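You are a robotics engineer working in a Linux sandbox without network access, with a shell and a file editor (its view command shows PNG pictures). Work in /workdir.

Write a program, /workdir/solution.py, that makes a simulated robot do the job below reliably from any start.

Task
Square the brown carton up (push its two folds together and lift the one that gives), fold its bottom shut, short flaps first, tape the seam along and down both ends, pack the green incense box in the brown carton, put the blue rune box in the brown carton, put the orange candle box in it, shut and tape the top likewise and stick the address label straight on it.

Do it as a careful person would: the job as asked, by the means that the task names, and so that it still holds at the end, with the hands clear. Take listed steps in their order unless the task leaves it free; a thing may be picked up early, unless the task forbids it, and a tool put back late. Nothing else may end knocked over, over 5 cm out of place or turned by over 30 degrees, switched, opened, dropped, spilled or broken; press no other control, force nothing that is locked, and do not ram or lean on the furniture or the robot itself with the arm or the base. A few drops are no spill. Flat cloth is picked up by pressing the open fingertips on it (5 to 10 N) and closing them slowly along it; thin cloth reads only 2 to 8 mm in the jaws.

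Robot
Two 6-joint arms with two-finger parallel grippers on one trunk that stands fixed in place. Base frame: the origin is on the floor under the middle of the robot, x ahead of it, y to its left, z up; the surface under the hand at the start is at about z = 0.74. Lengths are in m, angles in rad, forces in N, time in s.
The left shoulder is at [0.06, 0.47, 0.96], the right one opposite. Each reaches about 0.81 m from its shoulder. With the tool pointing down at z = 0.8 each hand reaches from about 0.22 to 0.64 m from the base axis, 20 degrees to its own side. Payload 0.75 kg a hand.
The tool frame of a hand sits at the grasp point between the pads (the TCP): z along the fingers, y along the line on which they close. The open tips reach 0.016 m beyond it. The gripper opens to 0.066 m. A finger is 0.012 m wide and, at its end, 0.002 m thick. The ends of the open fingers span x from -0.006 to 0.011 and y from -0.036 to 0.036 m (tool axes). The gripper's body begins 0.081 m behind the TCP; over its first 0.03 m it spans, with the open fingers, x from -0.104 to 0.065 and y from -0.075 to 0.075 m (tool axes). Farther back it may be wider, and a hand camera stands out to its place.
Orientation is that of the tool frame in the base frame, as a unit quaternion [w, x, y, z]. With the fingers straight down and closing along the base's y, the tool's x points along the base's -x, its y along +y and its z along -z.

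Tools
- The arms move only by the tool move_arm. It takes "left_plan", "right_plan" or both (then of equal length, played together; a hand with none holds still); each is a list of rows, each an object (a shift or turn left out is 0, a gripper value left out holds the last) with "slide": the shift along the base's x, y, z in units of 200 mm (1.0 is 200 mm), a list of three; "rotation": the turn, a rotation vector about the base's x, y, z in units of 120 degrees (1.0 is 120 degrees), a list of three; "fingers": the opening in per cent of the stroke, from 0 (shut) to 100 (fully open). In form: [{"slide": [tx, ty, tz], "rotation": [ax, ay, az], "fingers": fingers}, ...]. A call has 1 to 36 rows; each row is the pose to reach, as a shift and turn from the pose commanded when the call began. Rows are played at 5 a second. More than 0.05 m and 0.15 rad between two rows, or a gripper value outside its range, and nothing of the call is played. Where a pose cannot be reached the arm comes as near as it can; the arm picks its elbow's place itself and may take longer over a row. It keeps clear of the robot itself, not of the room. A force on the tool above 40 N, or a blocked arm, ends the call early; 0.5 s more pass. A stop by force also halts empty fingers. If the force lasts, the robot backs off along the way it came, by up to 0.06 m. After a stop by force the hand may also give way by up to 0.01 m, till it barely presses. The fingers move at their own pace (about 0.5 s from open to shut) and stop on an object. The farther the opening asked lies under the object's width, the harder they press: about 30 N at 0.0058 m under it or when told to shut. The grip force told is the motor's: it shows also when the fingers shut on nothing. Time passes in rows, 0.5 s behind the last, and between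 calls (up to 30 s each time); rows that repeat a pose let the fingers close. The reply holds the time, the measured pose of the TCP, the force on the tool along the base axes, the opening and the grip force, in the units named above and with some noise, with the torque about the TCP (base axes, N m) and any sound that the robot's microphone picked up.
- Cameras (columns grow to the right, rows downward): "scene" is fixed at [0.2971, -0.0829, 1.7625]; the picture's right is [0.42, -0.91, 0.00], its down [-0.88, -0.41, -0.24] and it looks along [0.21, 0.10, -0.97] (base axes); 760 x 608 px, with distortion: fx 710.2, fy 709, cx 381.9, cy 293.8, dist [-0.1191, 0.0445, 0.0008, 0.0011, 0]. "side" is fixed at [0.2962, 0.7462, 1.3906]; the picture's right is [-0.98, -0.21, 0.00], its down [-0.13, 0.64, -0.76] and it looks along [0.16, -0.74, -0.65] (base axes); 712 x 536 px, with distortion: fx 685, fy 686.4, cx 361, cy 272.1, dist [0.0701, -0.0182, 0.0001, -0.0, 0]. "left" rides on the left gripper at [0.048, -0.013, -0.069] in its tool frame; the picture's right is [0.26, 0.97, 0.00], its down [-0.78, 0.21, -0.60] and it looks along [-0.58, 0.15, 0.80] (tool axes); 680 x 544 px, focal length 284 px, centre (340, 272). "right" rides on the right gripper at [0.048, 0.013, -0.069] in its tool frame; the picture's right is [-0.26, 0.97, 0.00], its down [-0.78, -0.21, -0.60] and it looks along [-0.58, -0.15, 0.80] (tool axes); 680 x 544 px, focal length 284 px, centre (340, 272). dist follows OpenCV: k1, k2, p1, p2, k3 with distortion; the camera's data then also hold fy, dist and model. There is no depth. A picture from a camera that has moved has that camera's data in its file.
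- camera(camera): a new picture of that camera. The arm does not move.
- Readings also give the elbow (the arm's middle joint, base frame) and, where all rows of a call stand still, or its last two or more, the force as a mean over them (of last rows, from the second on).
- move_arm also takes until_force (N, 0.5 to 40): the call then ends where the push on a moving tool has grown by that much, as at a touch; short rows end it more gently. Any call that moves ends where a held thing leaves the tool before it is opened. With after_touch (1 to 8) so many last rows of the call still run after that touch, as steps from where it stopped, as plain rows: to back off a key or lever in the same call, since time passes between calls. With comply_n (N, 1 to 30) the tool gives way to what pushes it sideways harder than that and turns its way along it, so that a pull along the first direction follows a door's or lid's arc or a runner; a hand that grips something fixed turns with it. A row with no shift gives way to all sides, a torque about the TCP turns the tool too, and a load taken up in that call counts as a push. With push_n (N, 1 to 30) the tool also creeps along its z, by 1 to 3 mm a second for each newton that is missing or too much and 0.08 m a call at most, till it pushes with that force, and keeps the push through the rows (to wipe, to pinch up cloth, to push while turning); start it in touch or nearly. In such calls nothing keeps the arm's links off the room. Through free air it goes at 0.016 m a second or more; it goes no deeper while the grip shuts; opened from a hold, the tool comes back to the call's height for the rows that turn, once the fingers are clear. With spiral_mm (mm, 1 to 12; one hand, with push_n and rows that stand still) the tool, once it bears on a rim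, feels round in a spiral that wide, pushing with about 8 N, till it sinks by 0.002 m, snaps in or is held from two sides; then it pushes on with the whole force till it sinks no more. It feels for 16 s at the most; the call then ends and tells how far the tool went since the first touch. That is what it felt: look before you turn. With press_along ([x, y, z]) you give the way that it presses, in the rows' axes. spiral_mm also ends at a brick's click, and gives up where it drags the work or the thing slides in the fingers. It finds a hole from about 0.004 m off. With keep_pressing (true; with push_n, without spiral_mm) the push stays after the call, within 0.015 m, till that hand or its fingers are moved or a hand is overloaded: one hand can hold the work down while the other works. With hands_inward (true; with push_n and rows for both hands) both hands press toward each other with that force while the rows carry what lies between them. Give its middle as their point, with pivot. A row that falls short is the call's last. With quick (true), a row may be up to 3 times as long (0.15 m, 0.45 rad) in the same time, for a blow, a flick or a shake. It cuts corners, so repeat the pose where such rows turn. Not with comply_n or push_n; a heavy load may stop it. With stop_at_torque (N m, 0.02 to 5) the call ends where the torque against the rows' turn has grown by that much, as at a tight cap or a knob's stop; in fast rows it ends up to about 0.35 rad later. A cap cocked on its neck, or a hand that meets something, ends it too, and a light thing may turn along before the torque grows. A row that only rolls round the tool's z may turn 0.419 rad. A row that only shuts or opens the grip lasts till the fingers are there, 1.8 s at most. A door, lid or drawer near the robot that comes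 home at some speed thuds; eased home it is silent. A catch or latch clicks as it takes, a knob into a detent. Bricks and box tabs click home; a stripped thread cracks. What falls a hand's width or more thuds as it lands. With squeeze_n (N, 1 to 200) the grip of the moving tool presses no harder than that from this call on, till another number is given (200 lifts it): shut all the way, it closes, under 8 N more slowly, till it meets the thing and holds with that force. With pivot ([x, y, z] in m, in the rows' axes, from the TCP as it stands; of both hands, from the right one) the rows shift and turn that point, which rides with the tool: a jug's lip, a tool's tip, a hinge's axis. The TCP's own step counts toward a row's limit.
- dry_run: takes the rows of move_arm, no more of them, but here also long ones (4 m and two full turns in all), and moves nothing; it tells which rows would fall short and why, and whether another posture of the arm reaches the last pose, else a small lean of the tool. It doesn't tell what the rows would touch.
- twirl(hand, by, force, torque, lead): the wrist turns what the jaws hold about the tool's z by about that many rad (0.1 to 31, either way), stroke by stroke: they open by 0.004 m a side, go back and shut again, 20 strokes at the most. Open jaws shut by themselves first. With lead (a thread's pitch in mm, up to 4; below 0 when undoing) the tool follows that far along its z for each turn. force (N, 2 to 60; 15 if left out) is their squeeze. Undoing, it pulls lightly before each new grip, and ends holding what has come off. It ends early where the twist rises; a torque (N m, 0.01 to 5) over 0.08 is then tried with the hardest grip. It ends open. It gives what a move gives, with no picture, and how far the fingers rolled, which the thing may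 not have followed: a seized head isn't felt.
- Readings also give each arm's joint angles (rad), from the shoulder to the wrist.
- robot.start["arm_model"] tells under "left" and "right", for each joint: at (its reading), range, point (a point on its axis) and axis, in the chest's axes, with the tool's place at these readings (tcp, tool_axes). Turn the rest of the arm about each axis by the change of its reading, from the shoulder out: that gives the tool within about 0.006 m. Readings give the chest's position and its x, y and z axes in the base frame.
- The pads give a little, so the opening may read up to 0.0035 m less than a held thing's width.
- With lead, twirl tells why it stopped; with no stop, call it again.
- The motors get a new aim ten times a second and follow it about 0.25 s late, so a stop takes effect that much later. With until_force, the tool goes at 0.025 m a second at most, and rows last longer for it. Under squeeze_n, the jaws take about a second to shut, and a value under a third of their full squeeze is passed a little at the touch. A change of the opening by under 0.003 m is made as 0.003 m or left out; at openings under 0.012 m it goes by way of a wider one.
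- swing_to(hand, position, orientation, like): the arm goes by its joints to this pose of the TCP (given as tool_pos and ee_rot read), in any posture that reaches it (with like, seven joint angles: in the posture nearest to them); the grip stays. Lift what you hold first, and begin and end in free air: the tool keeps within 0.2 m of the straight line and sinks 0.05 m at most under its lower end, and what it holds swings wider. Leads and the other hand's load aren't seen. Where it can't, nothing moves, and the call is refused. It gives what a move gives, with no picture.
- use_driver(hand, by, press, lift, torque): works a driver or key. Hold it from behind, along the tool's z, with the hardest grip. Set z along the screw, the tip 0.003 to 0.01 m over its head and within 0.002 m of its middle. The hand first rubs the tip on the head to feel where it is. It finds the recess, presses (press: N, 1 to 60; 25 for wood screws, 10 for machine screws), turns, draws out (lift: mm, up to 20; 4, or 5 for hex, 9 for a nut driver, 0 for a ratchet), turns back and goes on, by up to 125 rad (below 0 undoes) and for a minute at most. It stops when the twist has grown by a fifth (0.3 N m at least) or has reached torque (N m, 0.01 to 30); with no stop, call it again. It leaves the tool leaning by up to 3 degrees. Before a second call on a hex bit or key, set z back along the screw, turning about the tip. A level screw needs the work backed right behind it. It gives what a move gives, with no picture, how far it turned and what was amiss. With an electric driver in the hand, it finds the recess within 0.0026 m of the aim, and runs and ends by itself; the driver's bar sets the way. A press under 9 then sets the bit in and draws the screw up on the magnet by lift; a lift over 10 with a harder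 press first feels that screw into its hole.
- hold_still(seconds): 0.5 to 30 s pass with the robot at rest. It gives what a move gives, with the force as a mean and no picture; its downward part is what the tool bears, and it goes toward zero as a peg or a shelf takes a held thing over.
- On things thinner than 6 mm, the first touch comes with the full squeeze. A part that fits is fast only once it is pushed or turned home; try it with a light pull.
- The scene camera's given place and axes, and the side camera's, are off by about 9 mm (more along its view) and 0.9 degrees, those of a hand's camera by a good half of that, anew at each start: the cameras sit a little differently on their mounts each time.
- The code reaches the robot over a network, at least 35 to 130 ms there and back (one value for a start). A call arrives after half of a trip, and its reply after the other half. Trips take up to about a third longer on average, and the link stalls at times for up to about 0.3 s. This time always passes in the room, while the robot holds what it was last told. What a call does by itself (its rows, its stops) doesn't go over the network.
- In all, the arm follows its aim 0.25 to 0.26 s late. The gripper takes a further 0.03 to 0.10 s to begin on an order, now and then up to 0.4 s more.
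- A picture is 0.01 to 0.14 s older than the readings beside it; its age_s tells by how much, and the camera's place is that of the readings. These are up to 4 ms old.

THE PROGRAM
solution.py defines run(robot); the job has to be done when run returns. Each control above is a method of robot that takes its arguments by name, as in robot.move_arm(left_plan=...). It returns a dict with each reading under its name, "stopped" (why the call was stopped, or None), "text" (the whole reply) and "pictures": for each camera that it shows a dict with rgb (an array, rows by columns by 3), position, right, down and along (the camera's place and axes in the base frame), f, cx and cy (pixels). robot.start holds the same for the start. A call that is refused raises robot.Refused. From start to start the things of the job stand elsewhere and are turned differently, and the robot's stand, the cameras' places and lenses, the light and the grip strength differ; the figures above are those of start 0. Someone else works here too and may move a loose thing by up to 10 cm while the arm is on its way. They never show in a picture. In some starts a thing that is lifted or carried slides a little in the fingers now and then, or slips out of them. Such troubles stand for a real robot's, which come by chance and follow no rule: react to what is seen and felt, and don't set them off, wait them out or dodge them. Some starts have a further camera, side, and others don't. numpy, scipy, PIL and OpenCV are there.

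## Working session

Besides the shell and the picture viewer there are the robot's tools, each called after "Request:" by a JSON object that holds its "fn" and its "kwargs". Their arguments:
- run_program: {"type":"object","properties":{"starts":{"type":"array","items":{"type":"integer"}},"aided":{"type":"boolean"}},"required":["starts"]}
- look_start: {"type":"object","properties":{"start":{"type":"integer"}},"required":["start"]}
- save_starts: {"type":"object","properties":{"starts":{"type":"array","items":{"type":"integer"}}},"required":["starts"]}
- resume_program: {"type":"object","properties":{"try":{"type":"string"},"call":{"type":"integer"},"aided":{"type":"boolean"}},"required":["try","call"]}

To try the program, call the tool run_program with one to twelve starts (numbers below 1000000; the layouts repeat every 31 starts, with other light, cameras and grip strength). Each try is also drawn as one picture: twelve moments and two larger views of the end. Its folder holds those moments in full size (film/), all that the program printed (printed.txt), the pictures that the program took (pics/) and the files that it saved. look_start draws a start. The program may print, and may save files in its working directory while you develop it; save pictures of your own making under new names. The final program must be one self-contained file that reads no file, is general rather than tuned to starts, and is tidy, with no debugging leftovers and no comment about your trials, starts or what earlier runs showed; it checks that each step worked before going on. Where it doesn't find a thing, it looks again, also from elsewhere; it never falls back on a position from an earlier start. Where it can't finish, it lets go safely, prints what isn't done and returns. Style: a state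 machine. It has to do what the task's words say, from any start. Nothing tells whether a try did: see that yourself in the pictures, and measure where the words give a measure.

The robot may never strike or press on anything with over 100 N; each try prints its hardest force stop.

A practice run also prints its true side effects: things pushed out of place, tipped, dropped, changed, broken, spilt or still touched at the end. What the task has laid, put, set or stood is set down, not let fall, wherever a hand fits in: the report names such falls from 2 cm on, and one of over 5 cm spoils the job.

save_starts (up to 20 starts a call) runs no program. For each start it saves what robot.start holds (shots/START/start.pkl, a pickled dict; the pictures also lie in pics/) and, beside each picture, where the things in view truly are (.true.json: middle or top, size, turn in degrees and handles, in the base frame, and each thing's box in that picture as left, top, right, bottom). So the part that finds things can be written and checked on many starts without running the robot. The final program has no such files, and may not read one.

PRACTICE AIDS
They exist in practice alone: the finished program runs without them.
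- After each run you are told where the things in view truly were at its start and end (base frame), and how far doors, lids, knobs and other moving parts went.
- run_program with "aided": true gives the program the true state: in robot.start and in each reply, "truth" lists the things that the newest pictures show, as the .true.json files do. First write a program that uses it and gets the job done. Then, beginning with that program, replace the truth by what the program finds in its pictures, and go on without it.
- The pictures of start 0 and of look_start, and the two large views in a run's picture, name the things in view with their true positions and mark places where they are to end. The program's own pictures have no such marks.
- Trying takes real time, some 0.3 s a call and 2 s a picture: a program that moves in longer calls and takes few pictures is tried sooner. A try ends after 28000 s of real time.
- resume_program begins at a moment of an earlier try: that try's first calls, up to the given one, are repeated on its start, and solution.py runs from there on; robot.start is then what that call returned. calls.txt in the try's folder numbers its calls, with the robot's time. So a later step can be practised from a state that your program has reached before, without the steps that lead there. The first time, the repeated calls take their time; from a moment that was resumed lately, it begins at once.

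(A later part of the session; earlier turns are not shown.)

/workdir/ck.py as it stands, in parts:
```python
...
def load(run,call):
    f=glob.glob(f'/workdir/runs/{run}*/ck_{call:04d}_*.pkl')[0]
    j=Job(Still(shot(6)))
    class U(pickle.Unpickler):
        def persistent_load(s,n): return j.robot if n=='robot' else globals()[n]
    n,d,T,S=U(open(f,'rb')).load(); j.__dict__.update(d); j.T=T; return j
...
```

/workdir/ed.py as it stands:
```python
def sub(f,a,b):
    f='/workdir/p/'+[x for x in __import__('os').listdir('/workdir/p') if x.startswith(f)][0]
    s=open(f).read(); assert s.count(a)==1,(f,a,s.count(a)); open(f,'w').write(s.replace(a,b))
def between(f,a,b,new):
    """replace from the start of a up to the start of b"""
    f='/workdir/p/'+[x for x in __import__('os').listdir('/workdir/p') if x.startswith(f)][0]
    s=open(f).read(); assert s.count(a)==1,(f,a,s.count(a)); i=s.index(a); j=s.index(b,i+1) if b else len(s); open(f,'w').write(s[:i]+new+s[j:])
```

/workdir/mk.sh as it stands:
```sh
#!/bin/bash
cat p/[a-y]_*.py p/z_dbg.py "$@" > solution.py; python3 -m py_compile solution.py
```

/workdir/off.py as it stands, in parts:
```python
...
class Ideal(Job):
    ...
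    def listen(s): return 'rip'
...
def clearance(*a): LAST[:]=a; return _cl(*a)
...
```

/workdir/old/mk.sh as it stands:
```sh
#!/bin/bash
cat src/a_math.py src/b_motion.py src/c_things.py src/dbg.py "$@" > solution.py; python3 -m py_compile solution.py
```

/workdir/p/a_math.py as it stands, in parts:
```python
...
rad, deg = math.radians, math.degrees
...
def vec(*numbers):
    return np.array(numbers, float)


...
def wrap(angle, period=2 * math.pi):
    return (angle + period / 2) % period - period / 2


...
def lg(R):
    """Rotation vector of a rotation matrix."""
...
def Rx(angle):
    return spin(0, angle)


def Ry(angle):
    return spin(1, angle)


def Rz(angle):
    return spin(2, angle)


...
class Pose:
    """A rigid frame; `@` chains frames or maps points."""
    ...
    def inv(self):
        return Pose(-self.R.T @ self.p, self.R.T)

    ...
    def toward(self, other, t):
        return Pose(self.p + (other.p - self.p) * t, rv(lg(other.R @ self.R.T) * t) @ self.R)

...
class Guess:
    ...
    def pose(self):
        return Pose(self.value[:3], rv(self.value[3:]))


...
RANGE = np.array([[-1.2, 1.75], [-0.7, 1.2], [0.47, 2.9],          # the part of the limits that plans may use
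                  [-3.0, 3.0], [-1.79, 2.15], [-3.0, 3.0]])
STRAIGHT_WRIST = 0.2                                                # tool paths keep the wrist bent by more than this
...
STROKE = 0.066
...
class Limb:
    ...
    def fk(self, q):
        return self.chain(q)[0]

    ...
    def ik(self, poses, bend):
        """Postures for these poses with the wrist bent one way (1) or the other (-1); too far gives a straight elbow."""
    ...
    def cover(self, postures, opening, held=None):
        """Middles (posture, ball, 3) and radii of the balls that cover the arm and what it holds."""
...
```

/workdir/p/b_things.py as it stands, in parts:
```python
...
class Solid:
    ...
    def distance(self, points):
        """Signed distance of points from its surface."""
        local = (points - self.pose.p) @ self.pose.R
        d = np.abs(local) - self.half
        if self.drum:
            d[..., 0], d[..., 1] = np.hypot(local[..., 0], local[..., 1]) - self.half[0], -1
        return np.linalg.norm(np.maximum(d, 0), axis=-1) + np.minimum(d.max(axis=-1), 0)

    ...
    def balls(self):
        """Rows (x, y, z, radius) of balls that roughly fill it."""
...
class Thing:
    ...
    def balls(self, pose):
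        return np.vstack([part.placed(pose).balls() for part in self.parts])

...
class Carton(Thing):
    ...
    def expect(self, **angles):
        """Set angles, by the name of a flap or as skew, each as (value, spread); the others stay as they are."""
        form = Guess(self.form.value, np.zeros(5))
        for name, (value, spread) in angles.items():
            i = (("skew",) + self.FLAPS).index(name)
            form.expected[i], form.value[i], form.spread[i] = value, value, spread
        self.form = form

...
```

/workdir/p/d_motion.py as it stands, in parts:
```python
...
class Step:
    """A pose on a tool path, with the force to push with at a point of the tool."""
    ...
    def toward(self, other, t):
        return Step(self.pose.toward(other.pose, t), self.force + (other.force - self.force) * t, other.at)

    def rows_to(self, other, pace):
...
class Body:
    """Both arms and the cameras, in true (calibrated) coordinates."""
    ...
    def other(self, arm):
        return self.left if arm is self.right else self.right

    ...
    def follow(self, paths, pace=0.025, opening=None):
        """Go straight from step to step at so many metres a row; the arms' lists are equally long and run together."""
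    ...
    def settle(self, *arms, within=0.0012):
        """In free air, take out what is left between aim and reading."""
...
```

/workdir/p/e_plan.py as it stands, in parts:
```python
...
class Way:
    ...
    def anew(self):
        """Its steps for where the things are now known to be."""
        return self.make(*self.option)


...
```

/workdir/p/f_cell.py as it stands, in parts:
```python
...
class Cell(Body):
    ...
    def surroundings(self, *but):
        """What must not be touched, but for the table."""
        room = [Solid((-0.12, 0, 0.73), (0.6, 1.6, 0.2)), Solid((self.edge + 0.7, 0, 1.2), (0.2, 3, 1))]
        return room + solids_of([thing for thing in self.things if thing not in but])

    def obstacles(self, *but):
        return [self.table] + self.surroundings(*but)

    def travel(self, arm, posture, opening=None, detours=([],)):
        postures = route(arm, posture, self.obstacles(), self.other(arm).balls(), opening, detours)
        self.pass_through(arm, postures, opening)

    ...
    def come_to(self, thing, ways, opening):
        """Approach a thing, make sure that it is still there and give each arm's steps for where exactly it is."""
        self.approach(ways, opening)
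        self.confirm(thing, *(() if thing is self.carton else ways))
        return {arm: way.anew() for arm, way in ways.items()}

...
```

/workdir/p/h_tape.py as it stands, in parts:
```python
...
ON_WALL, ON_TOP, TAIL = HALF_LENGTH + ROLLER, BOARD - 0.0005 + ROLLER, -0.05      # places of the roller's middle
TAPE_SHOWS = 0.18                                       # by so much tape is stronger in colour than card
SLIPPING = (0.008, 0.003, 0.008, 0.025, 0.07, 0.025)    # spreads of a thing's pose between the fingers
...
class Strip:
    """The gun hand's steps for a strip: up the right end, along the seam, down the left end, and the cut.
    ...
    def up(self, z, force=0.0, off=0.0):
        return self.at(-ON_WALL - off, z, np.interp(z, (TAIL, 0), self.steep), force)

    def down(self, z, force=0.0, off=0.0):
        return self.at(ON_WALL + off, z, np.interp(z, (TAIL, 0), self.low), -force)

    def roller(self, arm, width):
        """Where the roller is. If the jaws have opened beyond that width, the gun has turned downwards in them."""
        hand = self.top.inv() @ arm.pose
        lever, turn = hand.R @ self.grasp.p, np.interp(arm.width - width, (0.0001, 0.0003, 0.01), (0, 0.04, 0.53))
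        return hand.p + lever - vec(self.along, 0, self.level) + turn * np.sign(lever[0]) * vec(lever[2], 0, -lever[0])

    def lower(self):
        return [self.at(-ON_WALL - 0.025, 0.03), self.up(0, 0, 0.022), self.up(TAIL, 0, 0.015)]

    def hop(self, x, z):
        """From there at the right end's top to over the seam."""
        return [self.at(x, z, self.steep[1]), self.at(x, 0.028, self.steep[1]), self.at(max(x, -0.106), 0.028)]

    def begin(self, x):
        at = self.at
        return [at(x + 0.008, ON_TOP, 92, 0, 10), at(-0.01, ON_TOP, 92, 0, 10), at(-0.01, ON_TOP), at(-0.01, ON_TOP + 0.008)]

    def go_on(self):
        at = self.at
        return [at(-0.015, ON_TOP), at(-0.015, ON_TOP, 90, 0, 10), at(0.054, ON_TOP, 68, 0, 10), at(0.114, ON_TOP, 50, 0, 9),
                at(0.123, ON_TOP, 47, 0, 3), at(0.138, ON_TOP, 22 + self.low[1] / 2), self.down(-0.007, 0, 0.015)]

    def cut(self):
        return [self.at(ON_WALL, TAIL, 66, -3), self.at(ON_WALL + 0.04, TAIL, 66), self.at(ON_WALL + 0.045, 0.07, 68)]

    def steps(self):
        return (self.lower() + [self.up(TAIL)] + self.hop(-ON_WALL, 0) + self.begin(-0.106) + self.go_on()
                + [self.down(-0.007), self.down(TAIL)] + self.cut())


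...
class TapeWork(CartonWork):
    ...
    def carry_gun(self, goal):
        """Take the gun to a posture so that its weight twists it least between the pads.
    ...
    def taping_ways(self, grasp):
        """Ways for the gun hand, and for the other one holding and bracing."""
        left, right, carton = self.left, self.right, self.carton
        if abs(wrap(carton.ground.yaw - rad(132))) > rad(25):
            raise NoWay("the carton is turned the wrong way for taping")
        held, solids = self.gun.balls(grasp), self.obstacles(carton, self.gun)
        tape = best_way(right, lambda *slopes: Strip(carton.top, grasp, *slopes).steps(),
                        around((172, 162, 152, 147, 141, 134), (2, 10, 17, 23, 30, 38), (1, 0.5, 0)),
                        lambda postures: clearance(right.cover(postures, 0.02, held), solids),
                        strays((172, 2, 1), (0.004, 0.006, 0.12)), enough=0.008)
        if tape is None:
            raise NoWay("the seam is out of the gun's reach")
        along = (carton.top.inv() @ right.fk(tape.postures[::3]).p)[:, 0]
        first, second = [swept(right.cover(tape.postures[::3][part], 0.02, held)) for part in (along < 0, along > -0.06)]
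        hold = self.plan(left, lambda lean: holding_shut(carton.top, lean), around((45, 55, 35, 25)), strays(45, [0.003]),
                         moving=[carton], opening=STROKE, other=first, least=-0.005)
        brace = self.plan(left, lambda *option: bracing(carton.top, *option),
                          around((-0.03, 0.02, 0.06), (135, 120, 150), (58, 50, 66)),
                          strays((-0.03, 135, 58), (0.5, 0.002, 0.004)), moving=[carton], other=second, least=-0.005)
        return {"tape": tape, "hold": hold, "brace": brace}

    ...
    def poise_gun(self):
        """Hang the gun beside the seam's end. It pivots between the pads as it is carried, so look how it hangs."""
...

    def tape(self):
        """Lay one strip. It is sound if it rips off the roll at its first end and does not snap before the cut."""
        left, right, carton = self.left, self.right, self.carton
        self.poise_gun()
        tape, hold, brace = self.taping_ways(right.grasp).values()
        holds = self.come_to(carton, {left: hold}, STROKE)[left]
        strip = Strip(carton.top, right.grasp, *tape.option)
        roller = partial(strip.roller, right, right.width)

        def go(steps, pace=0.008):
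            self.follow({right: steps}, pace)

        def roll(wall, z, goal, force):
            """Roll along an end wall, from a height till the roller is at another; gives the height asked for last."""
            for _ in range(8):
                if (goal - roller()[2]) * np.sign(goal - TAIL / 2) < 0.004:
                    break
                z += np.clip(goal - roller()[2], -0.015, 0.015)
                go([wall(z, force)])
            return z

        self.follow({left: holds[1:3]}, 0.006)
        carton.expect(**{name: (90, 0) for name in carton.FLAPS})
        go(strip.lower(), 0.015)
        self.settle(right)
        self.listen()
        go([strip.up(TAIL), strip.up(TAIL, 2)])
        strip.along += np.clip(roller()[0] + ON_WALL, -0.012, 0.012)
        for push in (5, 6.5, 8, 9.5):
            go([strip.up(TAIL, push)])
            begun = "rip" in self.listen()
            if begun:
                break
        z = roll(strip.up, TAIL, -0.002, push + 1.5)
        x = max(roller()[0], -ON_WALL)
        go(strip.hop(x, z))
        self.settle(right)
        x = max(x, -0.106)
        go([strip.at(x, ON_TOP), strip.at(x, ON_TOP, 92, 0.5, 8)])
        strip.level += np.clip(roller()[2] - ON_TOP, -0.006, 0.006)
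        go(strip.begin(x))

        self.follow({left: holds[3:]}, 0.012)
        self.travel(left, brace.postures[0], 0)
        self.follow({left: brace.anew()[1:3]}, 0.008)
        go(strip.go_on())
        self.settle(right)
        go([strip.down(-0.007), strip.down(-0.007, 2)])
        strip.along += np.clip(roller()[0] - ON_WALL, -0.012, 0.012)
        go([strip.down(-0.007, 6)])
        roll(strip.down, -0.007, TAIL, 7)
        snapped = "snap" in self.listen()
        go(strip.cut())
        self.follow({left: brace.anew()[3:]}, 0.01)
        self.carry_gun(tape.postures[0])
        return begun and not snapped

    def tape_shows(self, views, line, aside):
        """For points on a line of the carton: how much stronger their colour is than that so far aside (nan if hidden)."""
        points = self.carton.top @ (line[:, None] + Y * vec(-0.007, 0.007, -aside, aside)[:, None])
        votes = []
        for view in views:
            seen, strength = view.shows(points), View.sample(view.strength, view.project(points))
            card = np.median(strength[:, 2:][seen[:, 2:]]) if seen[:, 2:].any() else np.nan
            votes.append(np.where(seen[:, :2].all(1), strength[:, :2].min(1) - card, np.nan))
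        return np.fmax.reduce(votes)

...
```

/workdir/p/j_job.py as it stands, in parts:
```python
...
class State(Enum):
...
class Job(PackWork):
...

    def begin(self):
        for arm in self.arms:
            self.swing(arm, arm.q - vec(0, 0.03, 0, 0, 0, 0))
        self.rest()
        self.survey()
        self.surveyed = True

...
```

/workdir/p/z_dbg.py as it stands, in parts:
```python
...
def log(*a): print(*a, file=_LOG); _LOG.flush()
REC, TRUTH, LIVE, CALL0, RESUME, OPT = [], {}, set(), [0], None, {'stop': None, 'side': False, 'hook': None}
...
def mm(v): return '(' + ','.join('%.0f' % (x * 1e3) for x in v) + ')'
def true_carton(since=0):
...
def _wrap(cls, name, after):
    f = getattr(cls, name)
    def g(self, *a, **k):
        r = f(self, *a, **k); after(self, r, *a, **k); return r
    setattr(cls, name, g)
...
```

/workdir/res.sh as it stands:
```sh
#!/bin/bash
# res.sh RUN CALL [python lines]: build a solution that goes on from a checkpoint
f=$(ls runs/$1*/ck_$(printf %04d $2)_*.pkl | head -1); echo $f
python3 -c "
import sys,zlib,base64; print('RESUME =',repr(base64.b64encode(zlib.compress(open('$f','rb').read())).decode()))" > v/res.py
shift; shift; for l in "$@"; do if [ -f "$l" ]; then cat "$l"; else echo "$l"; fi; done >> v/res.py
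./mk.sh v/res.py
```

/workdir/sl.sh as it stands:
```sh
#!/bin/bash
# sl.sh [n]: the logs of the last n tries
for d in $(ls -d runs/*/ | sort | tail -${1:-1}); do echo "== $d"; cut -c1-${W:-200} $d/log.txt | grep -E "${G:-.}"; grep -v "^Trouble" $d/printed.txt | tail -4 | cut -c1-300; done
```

```bash
cd /workdir && python3 - <<'E'
import pickle,numpy as np
np.set_printoptions(precision=3,suppress=True,linewidth=150)
s,R=pickle.load(open('runs/086_start42/rec.pkl','rb'))
for i,(n,c,r) in enumerate(R):
    k=207+i+1
    if 'right_joint angles' in r and k>=240 and (k%4==0 or 276<k<281): print(k,np.delete(np.array(r['right_joint angles']),2),np.array(r['right_wrist_force']))
E
```

```text
240 [ 0.161  0.784  1.861 -0.349 -1.134  1.621] [ 13.6  -7.6 -14.5]
244 [ 0.206  0.67   1.897 -0.368 -1.065  1.703] [ 9.6 -1.7 -8.1]
248 [ 0.222  0.661  1.93  -0.295 -1.08   1.667] [  9.1   0.8 -10.4]
252 [ 0.223  0.632  1.948 -0.29  -1.056  1.662] [  7.2   1.5 -12.2]
256 [ 0.236  0.583  1.969 -0.269 -1.042  1.6  ] [  7.8   0.4 -11.5]
260 [ 0.253  0.543  1.981 -0.236 -1.04   1.482] [ 8.1 -0.4 -9.7]
264 [ 0.267  0.504  1.995 -0.215 -1.04   1.37 ] [ 9.9 -1.5 -5.6]
268 [ 0.286  0.463  2.009 -0.185 -1.038  1.246] [10.9 -1.8 -6.9]
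272 [ 0.305  0.424  2.016 -0.169 -1.03   1.129] [10.2 -3.5 -5.4]
276 [ 0.325  0.389  2.019 -0.164 -1.018  1.023] [11.8 -2.8 -4.8]
277 [ 0.332  0.379  2.021 -0.161 -1.016  0.995] [11.  -2.4 -4.9]
278 [ 0.34   0.367  2.025 -0.155 -1.012  0.962] [11.6 -3.2 -3.1]
279 [ 0.386  0.358  2.026 -0.164 -1.004  0.944] [ 7.4  3.7 -4.2]
280 [ 0.389  0.349  2.03  -0.164 -0.997  0.923] [ 8.9  1.7 -5.4]
284 [ 0.419  0.314  2.03  -0.15  -0.981  0.803] [ 6.   1.6 -3.8]
288 [ 0.442  0.279  2.03  -0.152 -0.962  0.695] [ 1.4  0.6 -5.3]
292 [ 0.464  0.248  2.021 -0.155 -0.927  0.574] [ 2.8  0.6 -3.9]
296 [ 0.483  0.22   2.016 -0.169 -0.904  0.468] [-0.7 -0.1 -7.4]
300 [ 0.506  0.19   2.005 -0.182 -0.85   0.353] [ 1.2  0.  -9.1]
304 [ 0.531  0.164  1.99  -0.182 -0.81   0.241] [ 0.9 -1.2 -9.9]
```

```bash
cd /workdir && cat p/e_plan.py | sed -n 1,123p; grep -n "def place_for" -A26 p/*.py | cut -d- -f3- ; grep -n "^def ease" -A8 p/a_math.py; grep -n "^LIMITS" -A2 p/a_math.py
```

```text
# ------------------------------------------------------------------ planning

ROOMY = 0.04            # clearances count up to this


def clearance(balls, solids, touchable=(), other=None):
    """For each posture, how far the balls stay from the solids and from other balls. Fingertips may meet the touchable."""
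    middles, radii = balls
    room = np.full(middles.shape[:2], ROOMY)
    for solid, first in [(solid, 0) for solid in solids] + [(solid, FINGERTIPS) for solid in touchable]:
        extent = np.abs(solid.pose.R) @ solid.half + ROOMY
        near = (np.abs(middles - solid.pose.p) < extent + radii[:, None]).all(-1)
        near[:, :first] = False
        if near.any():
            room[near] = np.minimum(room[near], solid.distance(middles[near]) - radii[np.nonzero(near)[1]])
    room = room.min(1)
    if other is not None:
        for i, theirs in enumerate(np.broadcast_to(other[0], (len(middles),) + other[0].shape[1:])):
            room[i] = min(room[i], (cdist(middles[i], theirs) - radii[:, None] - other[1]).min())
    return room


def swept(balls):
    """The balls of many postures as those of one."""
    return balls[0].reshape(1, -1, 3), np.tile(balls[1], len(balls[0]))


class Way:
    """A way of doing a tool path: what made it and with which option, its steps and postures, and how well it goes."""

    def __init__(self, make, option, price, steps, postures):
        self.make, self.option, self.price, self.steps, self.postures = make, option, price, steps, postures
        self.ease, self.room, self.merit = ease(postures), ROOMY, 0.0

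    def anew(self):
        """Its steps for where the things are now known to be."""
        return self.make(*self.option)


def best_way(arm, make, options, room, cost=None, least=0.002, enough=0.015, bends=(1, -1)):
    """Among the tool paths make(*option), the best that the arm can follow with room(postures) to spare; else None.

    Of two that both go with ease, the one of less cost(*option) wins.
    """
    best = None
    for price, option in sorted(((cost(*option) if cost else 0, option) for option in options), key=lambda pair: pair[0]):
        if best and best.merit > 0.19 - price:
            break
        steps = make(*option)
        if any(norm(step.pose @ (-Z * HAND_LENGTH) - arm.shoulder) > UPPER_ARM + FOREARM for step in steps):
            continue
        poses = [step.pose for step in steps[:1] + filled(steps, [3] * len(steps))]
        for bend in bends:
            way = Way(make, option, price, steps, arm.ik(poses, bend))
            way.merit = min(way.ease, 0.2) - price - 0.004 * np.abs(way.postures[0] - arm.goal).sum()
            if way.ease > 0 and (best is None or way.merit > best.merit):
                way.room = room(way.postures).min()
                way.merit -= 25 * max(0, enough - way.room)
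                if way.room > least and (best is None or way.merit > best.merit):
                    best = way
    return best


def merit(plan, *arguments):
    """How well the way or ways that this plan gives go, up to 1; -1 if there are none."""
    try:
        ways = plan(*arguments)
    except Trouble:
        return -1.0
    ways = [ways] if isinstance(ways, Way) else ways.values()
    return min(min(way.ease / 0.15, way.room / 0.015, 1.0) for way in ways) * (1 - max(way.price for way in ways))


def best_of(options, value, cost):
    """The option whose value, which is 1 at most, less its cost is greatest; and that value."""
    best = (-np.inf, None, -1.0)
    for option in sorted(options, key=lambda option: cost(*option)):
        if best[0] > 1 - cost(*option):
            break
        worth = value(*option)
        best = max(best, (worth - cost(*option), option, worth), key=lambda entry: entry[0])
    return best[1:]


def route(arm, goal, solids, other, opening, detours):
    """Postures, ending at the goal, between which the joints can turn evenly without meeting anything.

    The detours, each a list of postures, are tried first.
    """
    start, random = arm.goal, np.random.default_rng(0)
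    opening = max(arm.width, opening or 0)

    def room(postures):
        return clearance(arm.balls(postures, opening), solids, (), other)

    ends = np.array([start, goal])
    tight = room(ends)
    tight = np.minimum(tight * 0.7, tight - 0.002)

    def free(a, b):
        postures = np.linspace(a, b, 2 + int((np.abs(b - a) * (14, 14, 11, 5, 6, 3)).sum() * 2))
        need = (tight + 0.03 * np.abs(postures[:, None] - ends).sum(-1)).min(1)
        return (room(postures) > np.minimum(need, 0.02)).all()

    for vias in detours:
        if all(free(a, b) for a, b in zip([start] + vias, vias + [goal])):
            return vias + [goal]
    reached = [[start], [goal]]
    for attempt in range(400):
        for end, near, far in ((0, *reached), (1, *reached[::-1])):
            wild = min(1.0, 0.15 + attempt / 120)
            via = (ends[end] + (ends[1 - end] - ends[end]) * random.uniform(0, 0.5) * random.integers(0, 2, 6)
                   - vec(0, 0.6, 0, 0, 0, 0) * random.uniform(0.1, 1) + random.normal(0, wild, 6) * (0.3, 0.2, 0.4, 1, 0.7, 1))
            via = np.clip(via, RANGE[:, 0], RANGE[:, 1])
            if not free(ends[end], via):
                continue
            near.append(via)
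            for partner in [far[0]] + sorted(far[1:], key=lambda q: np.abs(q - via).sum())[:2]:
                if free(via, partner):
                    return ([via, partner] if end == 0 else [partner, via]) + [goal]
    raise NoWay(f"no free way for the {arm.hand} arm")
p/g_carton.py:266:    def place_for(self, plan, options, place, cost):
        """None if the plan goes well where the carton stands, else the best place to turn it to first."""
        def value(*option):
            worth = self.merit_at(place(*option), plan)
            return min(worth, merit(self.turning_ways, place(*option)) + 0.3) if worth > 0 else worth

        here = merit(plan)
        if here > 0.6:
            return None
        best, worth = best_of(options, value, cost)
        return None if here > max(0, worth - 0.3) else place(*best)

    def tipping_ways(self, end):
        """Ways to lay the carton down, clamped by its end walls between the open fingertips, which stand nearly square to them."""
        def make(arm, azimuth, slant):
            axes = Rx(-rad(azimuth)) @ aim(inward(arm), 90 - slant)
            point = vec(arm.side * HALF_LENGTH, 0.03, min(0.01, 0.038 - 0.0345 * math.sin(rad(azimuth))))
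            frames = self.rolling(self.footing, end, (0, math.pi / 2), 0.012)
            steps = [touch(frame, point, axes, FORE_CORNER, -X * arm.side * 7) for frame in frames]
            first, last = frames[0].R @ X * arm.side, frames[-1].R @ X * arm.side
            return [steps[0].moved(first * 0.016), steps[0].moved(0)] + steps + [steps[-1].moved(0), steps[-1].moved(last * 0.016)]

        return self.plan_both(make, around((50, 65, 35, 80, 20), (12, 15, 8)), strays((50, 12), (0.002, 0.005)),
                              moving=[self.carton], opening=STROKE)

    def tipping_end(self):
        """The best place to lay the carton down from where it stands."""
235:def ease(postures):
236-    """How far a run of postures stays from what an arm cannot do (rad); below 0 it cannot follow it."""
237-    if len(postures) > 1 and np.abs(np.diff(postures, axis=0)).max() > 2.5:
238-        return -1.0
239-    return float(min((postures - RANGE[:, 0]).min(), (RANGE[:, 1] - postures).min(),
240-                     np.abs(postures[:, 4]).min() - STRAIGHT_WRIST))
147:LIMITS = np.array([[-3.054, 3.054], [-1.815, 1.2217], [0.035, 3.107],
148-                   [-3.054, 3.054], [-1.8326, 2.199], [-3.054, 3.054]])
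149-RANGE = np.array([[-1.2, 1.75], [-0.7, 1.2], [0.47, 2.9],          # the part of the limits that plans may use
```

```bash
cd /workdir && export OMP_NUM_THREADS=1 OPENBLAS_NUM_THREADS=1; sed -n 149,153p p/a_math.py; cat > t29.py <<'E'
exec(open('ck.py').read())
j=load('085_start93',731); r=j.right; g=r.grasp; print(deg(lg(g.R @ Rx(math.pi))), g.p, j.edge)
held=j.gun.balls(g); S=j.obstacles(j.carton,j.gun)
for x,y,h in [(0.457,-0.067,139),(0.457,-0.067,124),(0.457,-0.067,110),(0.457,-0.067,154),(0.50,-0.067,139),(0.50,-0.12,139),(0.457,-0.12,139),(0.457,-0.12,124),(0.457,0,139),(0.50,-0.12,120)]:
    top=Pose((x,y,j.carton.top.p[2]),Rz(rad(h))); out=[]
    for kind,sl in [('l',2),('l',10),('l',20),('l',30),('r',141),('r',152),('r',162)]:
        st=Strip(top,g,sl,sl,0); p=(st.down if kind=='l' else st.up)(TAIL).pose; best=None
        for b in (-1,):
            q=r.ik([p],b); m=np.r_[q[0]-RANGE[:,0],RANGE[:,1]-q[0],abs(q[0,4])-STRAIGHT_WRIST]; 
            c=[clearance(r.cover(q,0.02,held),[s])[0] for s in S]
            out.append(f"{kind}{sl}:{m.min():.2f}@{m.argmin()} {min(c)*1e3:.0f}@{np.argmin(c)}")
    print((x,y,h),' '.join(out))
print([(i,s.pose.p.round(2).tolist()) for i,s in enumerate(S)][:4])
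E
python3 t29.py
```

```text
RANGE = np.array([[-1.2, 1.75], [-0.7, 1.2], [0.47, 2.9],          # the part of the limits that plans may use
                  [-3.0, 3.0], [-1.79, 2.15], [-3.0, 3.0]])
STRAIGHT_WRIST = 0.2                                                # tool paths keep the wrist bent by more than this
STIFFNESS = vec(78, 340, 320, 48, 110, 25)
STROKE = 0.066Traceback (most recent call last):
  File "/workdir/t29.py", line 2, in <module>
    j=load('085_start93',731); r=j.right; g=r.grasp; print(deg(lg(g.R @ Rx(math.pi))), g.p, j.edge)
                                                           ~~~^^^^^^^^^^^^^^^^^^^^^^^
TypeError: only length-1 arrays can be converted to Python scalars
```

```bash
cd /workdir && export OMP_NUM_THREADS=1 OPENBLAS_NUM_THREADS=1; sed -i 's/deg(lg(g.R @ Rx(math.pi)))/np.degrees(lg(g.R @ Rx(math.pi)))/' t29.py; python3 t29.py; grep -n "def obstacles" -A14 p/f_cell.py; grep -n "def surroundings" -A8 p/f_cell.py; grep -n "def cover" -B14 -A22 p/a_math.py
```

```text
[ 0.6102 10.8434 -0.1465] [ 0.1869  0.0313 -0.0292] 0.29
(0.457, -0.067, 139) l2:0.26@7 -34@1 l10:0.32@7 -34@1 l20:0.35@6 -22@1 l30:0.38@6 7@1 r141:0.26@7 18@0 r152:0.18@7 1@0 r162:0.10@7 -22@0
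(0.457, -0.067, 124) l2:0.05@7 -34@1 l10:0.12@7 -14@1 l20:0.20@7 9@1 l30:0.29@7 22@1 r141:0.42@7 18@0 r152:0.33@7 1@0 r162:0.25@7 -22@0
(0.457, -0.067, 110) l2:-0.38@7 -7@1 l10:-0.35@7 -8@1 l20:-0.12@7 10@1 l30:0.02@7 32@1 r141:0.34@4 18@7 r152:0.31@4 -8@7 r162:0.30@4 -26@7
(0.457, -0.067, 154) l2:0.36@6 -53@1 l10:0.38@6 -52@1 l20:0.41@6 -22@1 l30:0.46@6 7@1 r141:0.01@7 16@3 r152:-0.11@7 1@0 r162:-0.21@7 -22@0
(0.5, -0.067, 139) l2:0.24@7 -34@1 l10:0.30@7 -14@1 l20:0.38@7 10@1 l30:0.45@7 26@1 r141:0.16@7 18@0 r152:0.07@7 1@0 r162:-0.02@7 -22@0
(0.5, -0.12, 139) l2:0.32@7 -34@1 l10:0.39@7 -14@1 l20:0.47@7 10@1 l30:0.52@6 26@1 r141:0.17@7 18@0 r152:0.08@7 1@0 r162:-0.00@7 -22@0
(0.457, -0.12, 139) l2:0.33@6 -34@1 l10:0.35@6 -34@1 l20:0.37@6 -22@1 l30:0.41@6 7@1 r141:0.28@7 18@0 r152:0.19@7 1@0 r162:0.11@7 -22@0
(0.457, -0.12, 124) l2:0.18@7 -34@1 l10:0.25@7 -14@1 l20:0.33@7 9@1 l30:0.40@6 22@1 r141:0.43@7 18@7 r152:0.34@7 -8@7 r162:0.25@7 -26@7
(0.457, 0, 139) l2:0.11@7 -34@1 l10:0.18@7 -34@1 l20:0.25@7 -22@1 l30:0.33@7 7@1 r141:0.23@7 18@0 r152:0.14@7 1@0 r162:0.06@7 -22@0
(0.5, -0.12, 120) l2:0.11@7 -30@1 l10:0.17@7 -12@1 l20:0.26@7 13@1 l30:0.33@7 36@1 r141:0.40@7 18@7 r152:0.31@7 -8@7 r162:0.23@7 -26@7
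[(0, [0.79, 0.0, 0.69]), (1, [-0.12, 0.0, 0.73]), (2, [0.99, 0.0, 1.2]), (3, [0.79, 0.01, 0.87])]
42:    def obstacles(self, *but):
43-        return [self.table] + self.surroundings(*but)
44-
45-    def travel(self, arm, posture, opening=None, detours=([],)):
46-        postures = route(arm, posture, self.obstacles(), self.other(arm).balls(), opening, detours)
47-        self.pass_through(arm, postures, opening)
48-
49-    def rest(self, *arms):
50-        for arm in arms or self.arms:
51-            if not arm.thing and np.abs(arm.goal - REST).max() > 0.01:
52-                self.travel(arm, REST)
53-
54-    def room(self, arm, opening=0.0, touching=(), moving=(), other=None):
55-        """The clearance of postures, where fingertips may meet the table and some things, and others move along."""
56-        solids, touchable = self.surroundings(*touching, *moving), [self.table] + solids_of(touching)
37:    def surroundings(self, *but):
38-        """What must not be touched, but for the table."""
39-        room = [Solid((-0.12, 0, 0.73), (0.6, 1.6, 0.2)), Solid((self.edge + 0.7, 0, 1.2), (0.2, 3, 1))]
40-        return room + solids_of([thing for thing in self.things if thing not in but])
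41-
42-    def obstacles(self, *but):
43-        return [self.table] + self.surroundings(*but)
44-
45-    def travel(self, arm, posture, opening=None, detours=([],)):
210-        """How far a joint's command has to lead its reading: against gravity, and against friction."""
211-        tool, elbow, wrist, axes = self.chain(q)
212-        base, along = self.shoulder, tool.R[:, 2]
213-        links = [(0.8, base + (elbow - base) * 0.7), (0.32, elbow + (wrist - elbow) * 0.35),
214-                 (0.41, elbow + (wrist - elbow) * 0.8), (0.1, wrist + along * 0.04),
215-                 (0.55, wrist + along * 0.1 - tool.R[:, 0] * 0.01)]
216-        torque, mass, moment = np.zeros(6), 0.0, np.zeros(3)
217-        for j, pivot in zip(range(5, 0, -1), (wrist, wrist, wrist, elbow, base)):
218-            mass, moment = mass + links[j - 1][0], moment + links[j - 1][0] * links[j - 1][1]
219-            lever = moment - mass * pivot
220-            torque[j] = 9.81 * (lever[0] * axes[j][1] - lever[1] * axes[j][0])
221-        sag = vec(0, -1.85, 0.9, 0, -1.0, 0) - vec(0, 2.85, 2.9, 16, 7, 0) * torque
222-        return sag * 1e-3, vec(4.9, 4.0 + 1.2 * abs(torque[1]), 8.5, 4.3, 3.2, 7.5) * 1e-3
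223-
224:    def cover(self, postures, opening, held=None):
225-        """Middles (posture, ball, 3) and radii of the balls that cover the arm and what it holds."""
226-        fingers = [(FINGER_BALLS + vec(0, opening / 2, 0, 0)) * vec(1, side, 1, 1) for side in (1, -1)]
227-        own = np.vstack([np.stack(fingers, 1).reshape(-1, 4), HAND_BALLS] + ([] if held is None else [held]))
228-        tool, elbow, wrist, _ = self.chain(postures)
229-        links = [wrist + (elbow - wrist) * t for t in np.linspace(0.15, 1, 7)]
230-        links += [elbow + (self.shoulder - elbow) * t for t in (0.2, 0.4, 0.6)]
231-        middles = np.concatenate([tool.p[:, None] + own[:, :3] @ np.swapaxes(tool.R, 1, 2), np.stack(links, 1)], 1)
232-        return middles, np.r_[own[:, 3], 0.04, 0.04, 0.034, 0.03, 0.03, 0.035, 0.05, 0.05, 0.05, 0.05]
233-
234-
235-def ease(postures):
236-    """How far a run of postures stays from what an arm cannot do (rad); below 0 it cannot follow it."""
237-    if len(postures) > 1 and np.abs(np.diff(postures, axis=0)).max() > 2.5:
238-        return -1.0
239-    return float(min((postures - RANGE[:, 0]).min(), (RANGE[:, 1] - postures).min(),
240-                     np.abs(postures[:, 4]).min() - STRAIGHT_WRIST))
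```

```bash
cd /workdir && cat ed.py && python3 - <<'E'
from ed import *
sub('d','''        return Step(self.pose.toward(other.pose, t), self.force + (other.force - self.force) * t, other.at)
''','''        point = Pose(other.at)
        pose = (self.pose @ point).toward(other.pose @ point, t) @ point.inv()
        return Step(pose, self.force + (other.force - self.force) * t, other.at)
''')
between('h','    def roller(self, arm, width):','    def begin(self, x):','''    def roller(self, arm, width):
        """Where the roller is, and how far it has drawn back: jaws open beyond that width mean that the gun has sagged."""
        hand = self.top.inv() @ arm.pose
        lever, turn = hand.R @ self.grasp.p, np.interp(arm.width - width, *PRIED)
        sagged = Ry(rad(turn) * np.sign(lever[0])) @ lever
        return hand.p + sagged - vec(self.along, 0, self.level), abs(lever[0]) - abs(sagged[0])

    def lower(self):
        return [self.at(-ON_WALL - 0.025, 0.03), self.up(0, 0, 0.025), self.up(TAIL, 0, 0.016)]

    def hop(self, z):
        """From that height at the right end to over the seam."""
        return [self.at(-ON_WALL - 0.01, z, self.steep[1]), self.at(-ON_WALL - 0.005, 0.028, 130), self.at(LANDING, 0.028)]

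''')
sub('h','''    def begin(self, x):
        at = self.at
        return [at(x + 0.008, ON_TOP, 92, 0, 10), at(-0.01,''','''    def begin(self):
        at = self.at
        return [at(-0.098, ON_TOP, 92, 0, 10), at(-0.01,''')
sub('h','self.hop(-ON_WALL, 0) + self.begin(-0.106)','self.hop(0) + self.begin()')
sub('h','''TAPE_SHOWS = 0.18 ''','''LANDING = -0.107                                        # where the roller is set on the seam
PRIED = ((0.0001, 0.0003, 0.002, 0.004, 0.008), (0, 2, 9, 16, 25))      # jaws' extra opening, and the gun's turn in them
TAPE_SHOWS = 0.18 ''')
between('h','    def tape(self):','    def tape_shows','''    def tape(self):
        """Lay one strip. It is sound if it rips off the roll low on the first end and does not snap from there to the cut."""
        left, right, carton = self.left, self.right, self.carton
        self.poise_gun()
        tape, hold, brace = self.taping_ways(right.grasp).values()
        holds = self.come_to(carton, {left: hold}, STROKE)[left]
        strip, width = Strip(carton.top, right.grasp, *tape.option), right.width
        low_sounds = []

        def roller():
            return strip.roller(right, width)[0]

        def go(steps, pace=0.008):
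            self.follow({right: steps}, pace)

        def roll(wall, z, goal, force, stride):
            """Roll along an end wall, from a height till the roller is at another; gives the height asked for last."""
            for _ in range(12):
                (*_, height), drawn_back = strip.roller(right, width)
                if goal > TAIL and height < TAIL + 0.014:
                    low_sounds.append(self.listen())
                if (goal - height) * np.sign(goal - TAIL / 2) < 0.004:
                    break
                z += np.clip(goal - height, -stride, stride)
                go([wall(z, force, -drawn_back)])
            return z

        self.follow({left: holds[1:3]}, 0.006)
        carton.expect(**{name: (90, 0) for name in carton.FLAPS})
        go(strip.lower(), 0.015)
        self.settle(right)
        self.listen()
        go([strip.up(TAIL), strip.up(TAIL, 2)])
        strip.along += np.clip(roller()[0] + ON_WALL, -0.012, 0.012)
        for push in (5, 6.5, 8):
            go([strip.up(TAIL, push)])
            if self.heard:
                break
        go(strip.hop(roll(strip.up, TAIL, -0.003, max(7, push), 0.012)))
        self.settle(right)
        go([strip.at(LANDING, ON_TOP), strip.at(LANDING, ON_TOP, 92, 0.5, 8)])
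        strip.level += np.clip(roller()[2] - ON_TOP, -0.006, 0.006)
        go(strip.begin())

        self.follow({left: holds[3:]}, 0.012)
        self.travel(left, brace.postures[0], 0)
        self.follow({left: brace.anew()[1:3]}, 0.008)
        go(strip.go_on())
        self.settle(right)
        go([strip.down(-0.007), strip.down(-0.007, 2)])
        strip.along += np.clip(roller()[0] - ON_WALL, -0.012, 0.012)
        go([strip.down(-0.007, 9)])
        roll(strip.down, -0.007, TAIL, 9, 0.008)
        snapped = "snap" in self.listen()
        go(strip.cut())
        self.follow({left: brace.anew()[3:]}, 0.01)
        self.carry_gun(tape.postures[0])
        return any(low_sounds) and not snapped

''')
sub('h','(0.004, 0.006, 0.12)','(0.004, 0.008, 0.12)')
E
cat > v/tt.py <<'E'
import sys as _sys
_fo = Body.follow
TT = {'all': False, 'line': []}
def _dfo(j, paths, *a, **k):
    h = len(j.heard); _fo(j, paths, *a, **k); f = _sys._getframe(1)
    if f.f_code.co_name != 'go' or j.right.thing is not j.gun: return
    a = j.right; U = j.carton.top.inv(); g = TRUTH.get('red tape gun'); tc = true_carton(0); M = U @ a.pose @ a.grasp; F = f.f_back if f.f_back.f_code.co_name == 'tape' else f.f_back.f_back
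    s = j.heard[h:].replace('rip', 'r').replace('snap', 'S').replace(', ', '')
    if not g: r = F.f_locals['roller'](); TT['line'].append(f"{r[0]*1e3:.0f},{r[2]*1e3:.0f}{s}"); return
    c, hd = U @ vec(*g['centre']), U @ vec(*g['handles'][0]); d, m = c - hd, M.R @ vec(0.094, 0.018, 0); th = wrap(math.atan2(d[0], d[2]) - math.atan2(m[0], m[2]))
    r = c + Ry(th) @ M.R @ vec(0.141, -0.05, 0); r[1] += (d - m)[1] * 1.5; car = U @ tc[0].p + Z * 0.0505 if tc else np.zeros(3); r = r - car
    if TT['all']: log('   ', f.f_back.f_lineno % 100, f"c{mm(car[:2])} w{a.width * 1e3:.1f} est{mm(F.f_locals['roller']())} true{mm(r)} {deg(th):.0f}", s)
    TT['line'].append(f"{r[0]*1e3:.0f},{r[2]*1e3:.0f}" + (f"/{deg(th):.0f}" if abs(th) > 0.06 else '') + s)
Body.follow = _dfo
_wrap(TapeWork, 'taping_ways', lambda j, r, g: TW.__setitem__(0, r['tape'].option))
TW = [0]
_wrap(TapeWork, 'tape', lambda j, r: (log('   ', TW[0], ' '.join(TT['line'])), TT['line'].clear()))
E
cat > v/one.py <<'E'
OPT['stop']=lambda j,s: j.visits[State.INSPECT_TAPE]>N0[0] if N0 else N0.append(j.visits[State.INSPECT_TAPE])
N0=[]
E
./res.sh 085_start93 673 v/tt.py v/one.py
```

```text
def sub(f,a,b):
    f='/workdir/p/'+[x for x in __import__('os').listdir('/workdir/p') if x.startswith(f)][0]
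    s=open(f).read(); assert s.count(a)==1,(f,a,s.count(a)); open(f,'w').write(s.replace(a,b))
def between(f,a,b,new):
    """replace from the start of a up to the start of b"""
    f='/workdir/p/'+[x for x in __import__('os').listdir('/workdir/p') if x.startswith(f)][0]
    s=open(f).read(); assert s.count(a)==1,(f,a,s.count(a)); i=s.index(a); j=s.index(b,i+1) if b else len(s); open(f,'w').write(s[:i]+new+s[j:])
runs/085_start93/ck_0673_TAPE.pkl
```

Request:
{"fn": "resume_program", "kwargs": {"try": "085_start93", "call": 673, "aided": true}}

```text
start 93: the program ran to its end; ended at 1354 s after 68 calls; force stops 0; side effects: order gun is still touched; order gun does not stay where it was left; picture: runs/087_start93/film.png
truly, at the start (base frame, m): brown carton middle [0.465, 0.085, 0.742], turned -90.0 degrees; green incense box middle [0.509, 0.244, 0.762], turned 0.0 degrees; brown carton inside top [0.42, 0.085, 0.818], turned -90.0 degrees; blue rune box middle [0.422, -0.314, 0.765], turned -114.0 degrees; orange candle box middle [0.521, -0.332, 0.774], turned -103.0 degrees; address label middle [0.516, 0.379, 0.824], turned -3.0 degrees; brown carton left bottom flap middle [0.38, 0.12, 0.748], turned to 0.0 degrees (shut 90.0, open 0.0); brown carton left wall middle [0.465, 0.12, 0.748], turned to 2.0 degrees (shut 90.0, open 0.0); brown carton front bottom flap middle [0.376, 0.085, 0.742], turned to 0.0 degrees (shut 90.0, open 0.0); brown carton left top flap middle [0.55, 0.12, 0.748], turned to 0.0 degrees (shut 90.0, open 0.0); brown carton back bottom flap middle [0.376, -0.065, 0.751], turned to 0.0 degrees (shut 90.0, open 0.0); brown carton front top flap middle [0.554, 0.085, 0.742], turned to 0.0 degrees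 (shut 90.0, open 0.0); order board middle [0.514, 0.344, 0.744], turned -3.0 degrees; brown carton back wall middle [0.465, -0.065, 0.751], turned to 178.0 degrees (shut 90.0, open 0.0); label feeder middle [0.517, 0.405, 0.786], turned -3.0 degrees; brown carton back top flap middle [0.554, -0.065, 0.751], turned to 0.0 degrees (shut 90.0, open 0.0)
truly, at the end (base frame, m): brown carton middle [0.512, -0.008, 0.792], turned -41.0 degrees; green incense box middle [0.432, -0.1, 0.76], turned -39.0 degrees; brown carton inside top [0.461, -0.066, 0.748], turned -41.0 degrees; blue rune box middle [0.51, -0.078, 0.763], turned -41.0 degrees; orange candle box middle [0.444, -0.019, 0.772], turned 48.0 degrees; address label middle [0.516, 0.379, 0.824], turned -3.0 degrees; brown carton front top flap middle [0.487, -0.037, 0.843], turned to 90.3 degrees (shut 90.0, open 0.0); red tape gun middle [0.619, -0.2, 0.998], turned 100.0 degrees; brown carton right top flap middle [0.517, -0.114, 0.839], turned to 90.0 degrees (shut 90.0, open 0.0); brown carton back top flap middle [0.436, -0.095, 0.843], turned to 90.1 degrees (shut 90.0, open 0.0); brown carton left top flap middle [0.406, -0.018, 0.839], turned to 90.0 degrees (shut 90.0, open 0.0); brown carton right wall middle [0.546, -0.139, 0.792], turned to 89.9 degrees (shut 90.0, open 0.0); brown carton front bottom flap middle [0.487, -0.037, 0.742], turned to 90.0 degrees (shut 90.0, open 0.0); brown carton right bottom flap middle [0.517, -0.114, 0.745], turned to 89.7 degrees (shut 90.0, open 0.0); brown carton back wall middle [0.411, -0.124, 0.792], turned to 90.1 degrees (shut 90.0, open 0.0); brown carton left wall middle [0.377, 0.007, 0.792], turned to 89.9 degrees (shut 90.0, open 0.0)
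truly, parts that move: brown carton left bottom flap turns from 90 (shut) to 0 (open) degrees: 0 at the start, -21 to 95 on the way, 89.7 at the end; brown carton left wall turns from 90 (shut) to 0 (open) degrees: 2 at the start, 2 to 109.6 on the way, 89.9 at the end; brown carton front bottom flap turns from 90 (shut) to 0 (open) degrees: 0 at the start, -1.5 to 90.3 on the way, 90 at the end; brown carton left top flap turns from 90 (shut) to 0 (open) degrees: 0 at the start, -42.4 to 90 on the way, 90 at the end; brown carton back bottom flap turns from 90 (shut) to 0 (open) degrees: 0 at the start, -1.4 to 90.3 on the way, 90 at the end; brown carton front top flap turns from 90 (shut) to 0 (open) degrees: 0 at the start, -37.1 to 90.3 on the way, 90.3 at the end; brown carton back wall turns from 90 (shut) to 0 (open) degrees: 178 at the start, 70.5 to 178 on the way, 90.1 at the end; brown carton back top flap turns from 90 (shut) to 0 (open) degrees: 0 at the start, -40.2 to 90.3 on the way, 90.1 at the end
```

```bash
cd /workdir && W=500 ./sl.sh 1
```

```text
== runs/087_start93/
    (141, 30, 1) -140,-52 -126,-47r -126,-52Sr -125,-52/7 -125,-55/11 -125,-59/16 -126,-62/20 -125,-59/21 -126,-49/22Sr -127,-40/23 -126,-29/23r -126,-17/22 -127,-6/23r -93,25/17 -106,23 -105,14r -6,21rr 138,1rrrr 127,-14 127,-42/-13 127,-72/-22SrSr 211,53/-10S
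673 TAPE rg0.65/11(-6,4,-3) rg0.59/11(-4,4,-1) cf0.97 FLAWED M (457,-65,793) h139 90 90 90 90 90 | T d(-4,1,1) dh-0.2 tilt0 90 90 90 90 90 / 90 90 90 90
calls 741 cpu 5
```

```bash
cd /workdir && cat > v/dr.py <<'E'
def hook(j):
    r = j.right; j.poise_gun()
    top = Pose((0.457, -0.067, j.carton.top.p[2]), Rz(rad(124))); S = j.surroundings(j.carton, j.gun)[:1]; held = j.gun.balls(r.grasp)
    j.travel(r, r.ik([Strip(top, r.grasp, 141, 30, 0).at(0.1, 0.1, 60).pose], -1)[0])
    for sl in (20, 14, 8, 2, -4):
        q = r.ik([Strip(top, r.grasp, 141, sl, 0).down(TAIL).pose], -1); pose = r.told.fk(q[0] - r.offsets.value); m, rr = r.cover(q, 0.02, held); d = S[0].distance(m[0]) - rr
        rep = j.robot.dry_run(right_plan=[{"slide": ((pose.p - r.sent.p) / 0.2).tolist(), "rotation": (lg(pose.R @ r.sent.R.T) / rad(120)).tolist()}])
        log(sl, 'room %.0f' % (d.min() * 1e3), d.argmin(), len(d), mm(m[0, d.argmin()]), rr[d.argmin()], rep['text'][:300].replace('\n', ' '))
OPT['hook'] = hook
E
./res.sh 085_start93 673 v/dr.py; grep -n "HAND_BALLS" -A7 p/a_math.py | head -14
```

```text
runs/085_start93/ck_0673_TAPE.pkl
160:HAND_BALLS = np.array([(0, y, -97, 18) for y in (-60, -30, 0, 30, 60)] + [
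161-    (53, 0, -83, 17), (32, 0, -97, 12), (-82, 0, -118, 28), (-45, 0, -118, 18), (0, 0, -125, 32), (0, 0, -162, 31),
162-    (0, 0, -200, 37)]) / 1000
163-FINGERTIPS = 20         # so many of an arm's first balls make up the fingers' free ends
164-
165-
166-class Limb:
167-    """The geometry of the left arm (side 1) or the right one (side -1)."""
--
227:        own = np.vstack([np.stack(fingers, 1).reshape(-1, 4), HAND_BALLS] + ([] if held is None else [held]))
228-        tool, elbow, wrist, _ = self.chain(postures)
229-        links = [wrist + (elbow - wrist) * t for t in np.linspace(0.15, 1, 7)]
230-        links += [elbow + (self.shoulder - elbow) * t for t in (0.2, 0.4, 0.6)]
231-        middles = np.concatenate([tool.p[:, None] + own[:, :3] @ np.swapaxes(tool.R, 1, 2), np.stack(links, 1)], 1)
```

Request:
{"fn": "resume_program", "kwargs": {"try": "085_start93", "call": 673}}

```text
start 93: the program ran to its end; ended at 1262 s after 24 calls; force stops 0; side effects: order gun is still touched; picture: runs/088_start93/film.png
truly, at the start (base frame, m): brown carton middle [0.465, 0.085, 0.742], turned -90.0 degrees; green incense box middle [0.509, 0.244, 0.762], turned 0.0 degrees; brown carton inside top [0.42, 0.085, 0.818], turned -90.0 degrees; blue rune box middle [0.422, -0.314, 0.765], turned -114.0 degrees; orange candle box middle [0.521, -0.332, 0.774], turned -103.0 degrees; address label middle [0.516, 0.379, 0.824], turned -3.0 degrees; brown carton left bottom flap middle [0.38, 0.12, 0.748], turned to 0.0 degrees (shut 90.0, open 0.0); brown carton left wall middle [0.465, 0.12, 0.748], turned to 2.0 degrees (shut 90.0, open 0.0); brown carton front bottom flap middle [0.376, 0.085, 0.742], turned to 0.0 degrees (shut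 90.0, open 0.0); brown carton left top flap middle [0.55, 0.12, 0.748], turned to 0.0 degrees (shut 90.0, open 0.0); brown carton back bottom flap middle [0.376, -0.065, 0.751], turned to 0.0 degrees (shut 90.0, open 0.0); brown carton front top flap middle [0.554, 0.085, 0.742], turned to 0.0 degrees (shut 90.0, open 0.0); order board middle [0.514, 0.344, 0.744], turned -3.0 degrees; brown carton back wall middle [0.465, -0.065, 0.751], turned to 178.0 degrees (shut 90.0, open 0.0); label feeder middle [0.517, 0.405, 0.786], turned -3.0 degrees; brown carton back top flap middle [0.554, -0.065, 0.751], turned to 0.0 degrees (shut 90.0, open 0.0)
truly, at the end (base frame, m): brown carton middle [0.512, -0.008, 0.792], turned -41.0 degrees; blue rune box middle [0.51, -0.078, 0.763], turned -41.0 degrees; address label middle [0.516, 0.379, 0.824], turned -3.0 degrees; red tape gun middle [0.383, 0.042, 1.095], turned -57.0 degrees; brown carton front top flap middle [0.494, -0.028, 0.87], turned to 44.2 degrees (shut 90.0, open 0.0); brown carton right top flap middle [0.517, -0.114, 0.842], turned to 86.4 degrees (shut 90.0, open 0.0); brown carton back top flap middle [0.428, -0.104, 0.871], turned to 43.7 degrees (shut 90.0, open 0.0); brown carton left top flap middle [0.405, -0.017, 0.842], turned to 86.4 degrees (shut 90.0, open 0.0); brown carton back wall middle [0.411, -0.124, 0.792], turned to 90.0 degrees (shut 90.0, open 0.0); brown carton left wall middle [0.377, 0.008, 0.792], turned to 90.0 degrees (shut 90.0, open 0.0); brown carton right bottom flap middle [0.517, -0.114, 0.745], turned to 89.7 degrees (shut 90.0, open 0.0); brown carton back bottom flap middle [0.436, -0.095, 0.742], turned to 90.0 degrees (shut 90.0, open 0.0); carton leaflet middle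 [0.815, 0.01, 0.873], turned -90.0 degrees
truly, parts that move: brown carton left bottom flap turns from 90 (shut) to 0 (open) degrees: 0 at the start, 0 to 0 on the way, 0 at the end; brown carton left wall turns from 90 (shut) to 0 (open) degrees: 2 at the start, 2 to 90 on the way, 90 at the end; brown carton front bottom flap turns from 90 (shut) to 0 (open) degrees: 0 at the start, 0 to 90 on the way, 90 at the end; brown carton left top flap turns from 90 (shut) to 0 (open) degrees: 0 at the start, 0 to 86.4 on the way, 86.4 at the end; brown carton back bottom flap turns from 90 (shut) to 0 (open) degrees: 0 at the start, 0 to 90 on the way, 90 at the end; brown carton front top flap turns from 90 (shut) to 0 (open) degrees: 0 at the start, 0 to 44.2 on the way, 44.2 at the end; brown carton back wall turns from 90 (shut) to 0 (open) degrees: 178 at the start, 90 to 178 on the way, 90 at the end; brown carton back top flap turns from 90 (shut) to 0 (open) degrees: 0 at the start, 0 to 43.7 on the way, 43.7 at the end
```

```bash
cd /workdir && W=500 ./sl.sh 1
```

```text
== runs/088_start93/
20 room 9 32 206 (207,122,826) 0.018 every row is in reach
14 room -5 39 206 (141,40,862) 0.037 right hand would fall short: row 1 (row 1: the arm would meet the robot's body; short by 0.004 m and 0.017 rad; no clear posture reaches the last pose from here; it does with the tool turned by [-0.192, 0.175, 0.052] rad about the base axes)
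8 room -20 39 206 (137,45,847) 0.037 right hand would fall short: row 1 (row 1: the arm would meet the robot's body; short by 0.025 m and 0.07 rad; no clear posture reaches the last pose from here; it does with the tool turned by [-0.192, 0.192, 0.017] rad about the base axes)
2 room -35 39 206 (134,49,832) 0.037 right hand would fall short: row 1 (row 1: the arm would meet the robot's body; short by 0.045 m and 0.122 rad; no clear posture reaches the last pose from here; it does with the tool turned by [-0.279, 0.262, 0.367] rad about the base axes)
-4 room -51 39 206 (133,52,816) 0.037 right hand would fall short: row 1 (row 1: the arm would meet the robot's body; short by 0.064 m and 0.192 rad; no clear posture reaches the last pose from here)
calls 692 cpu 4
```

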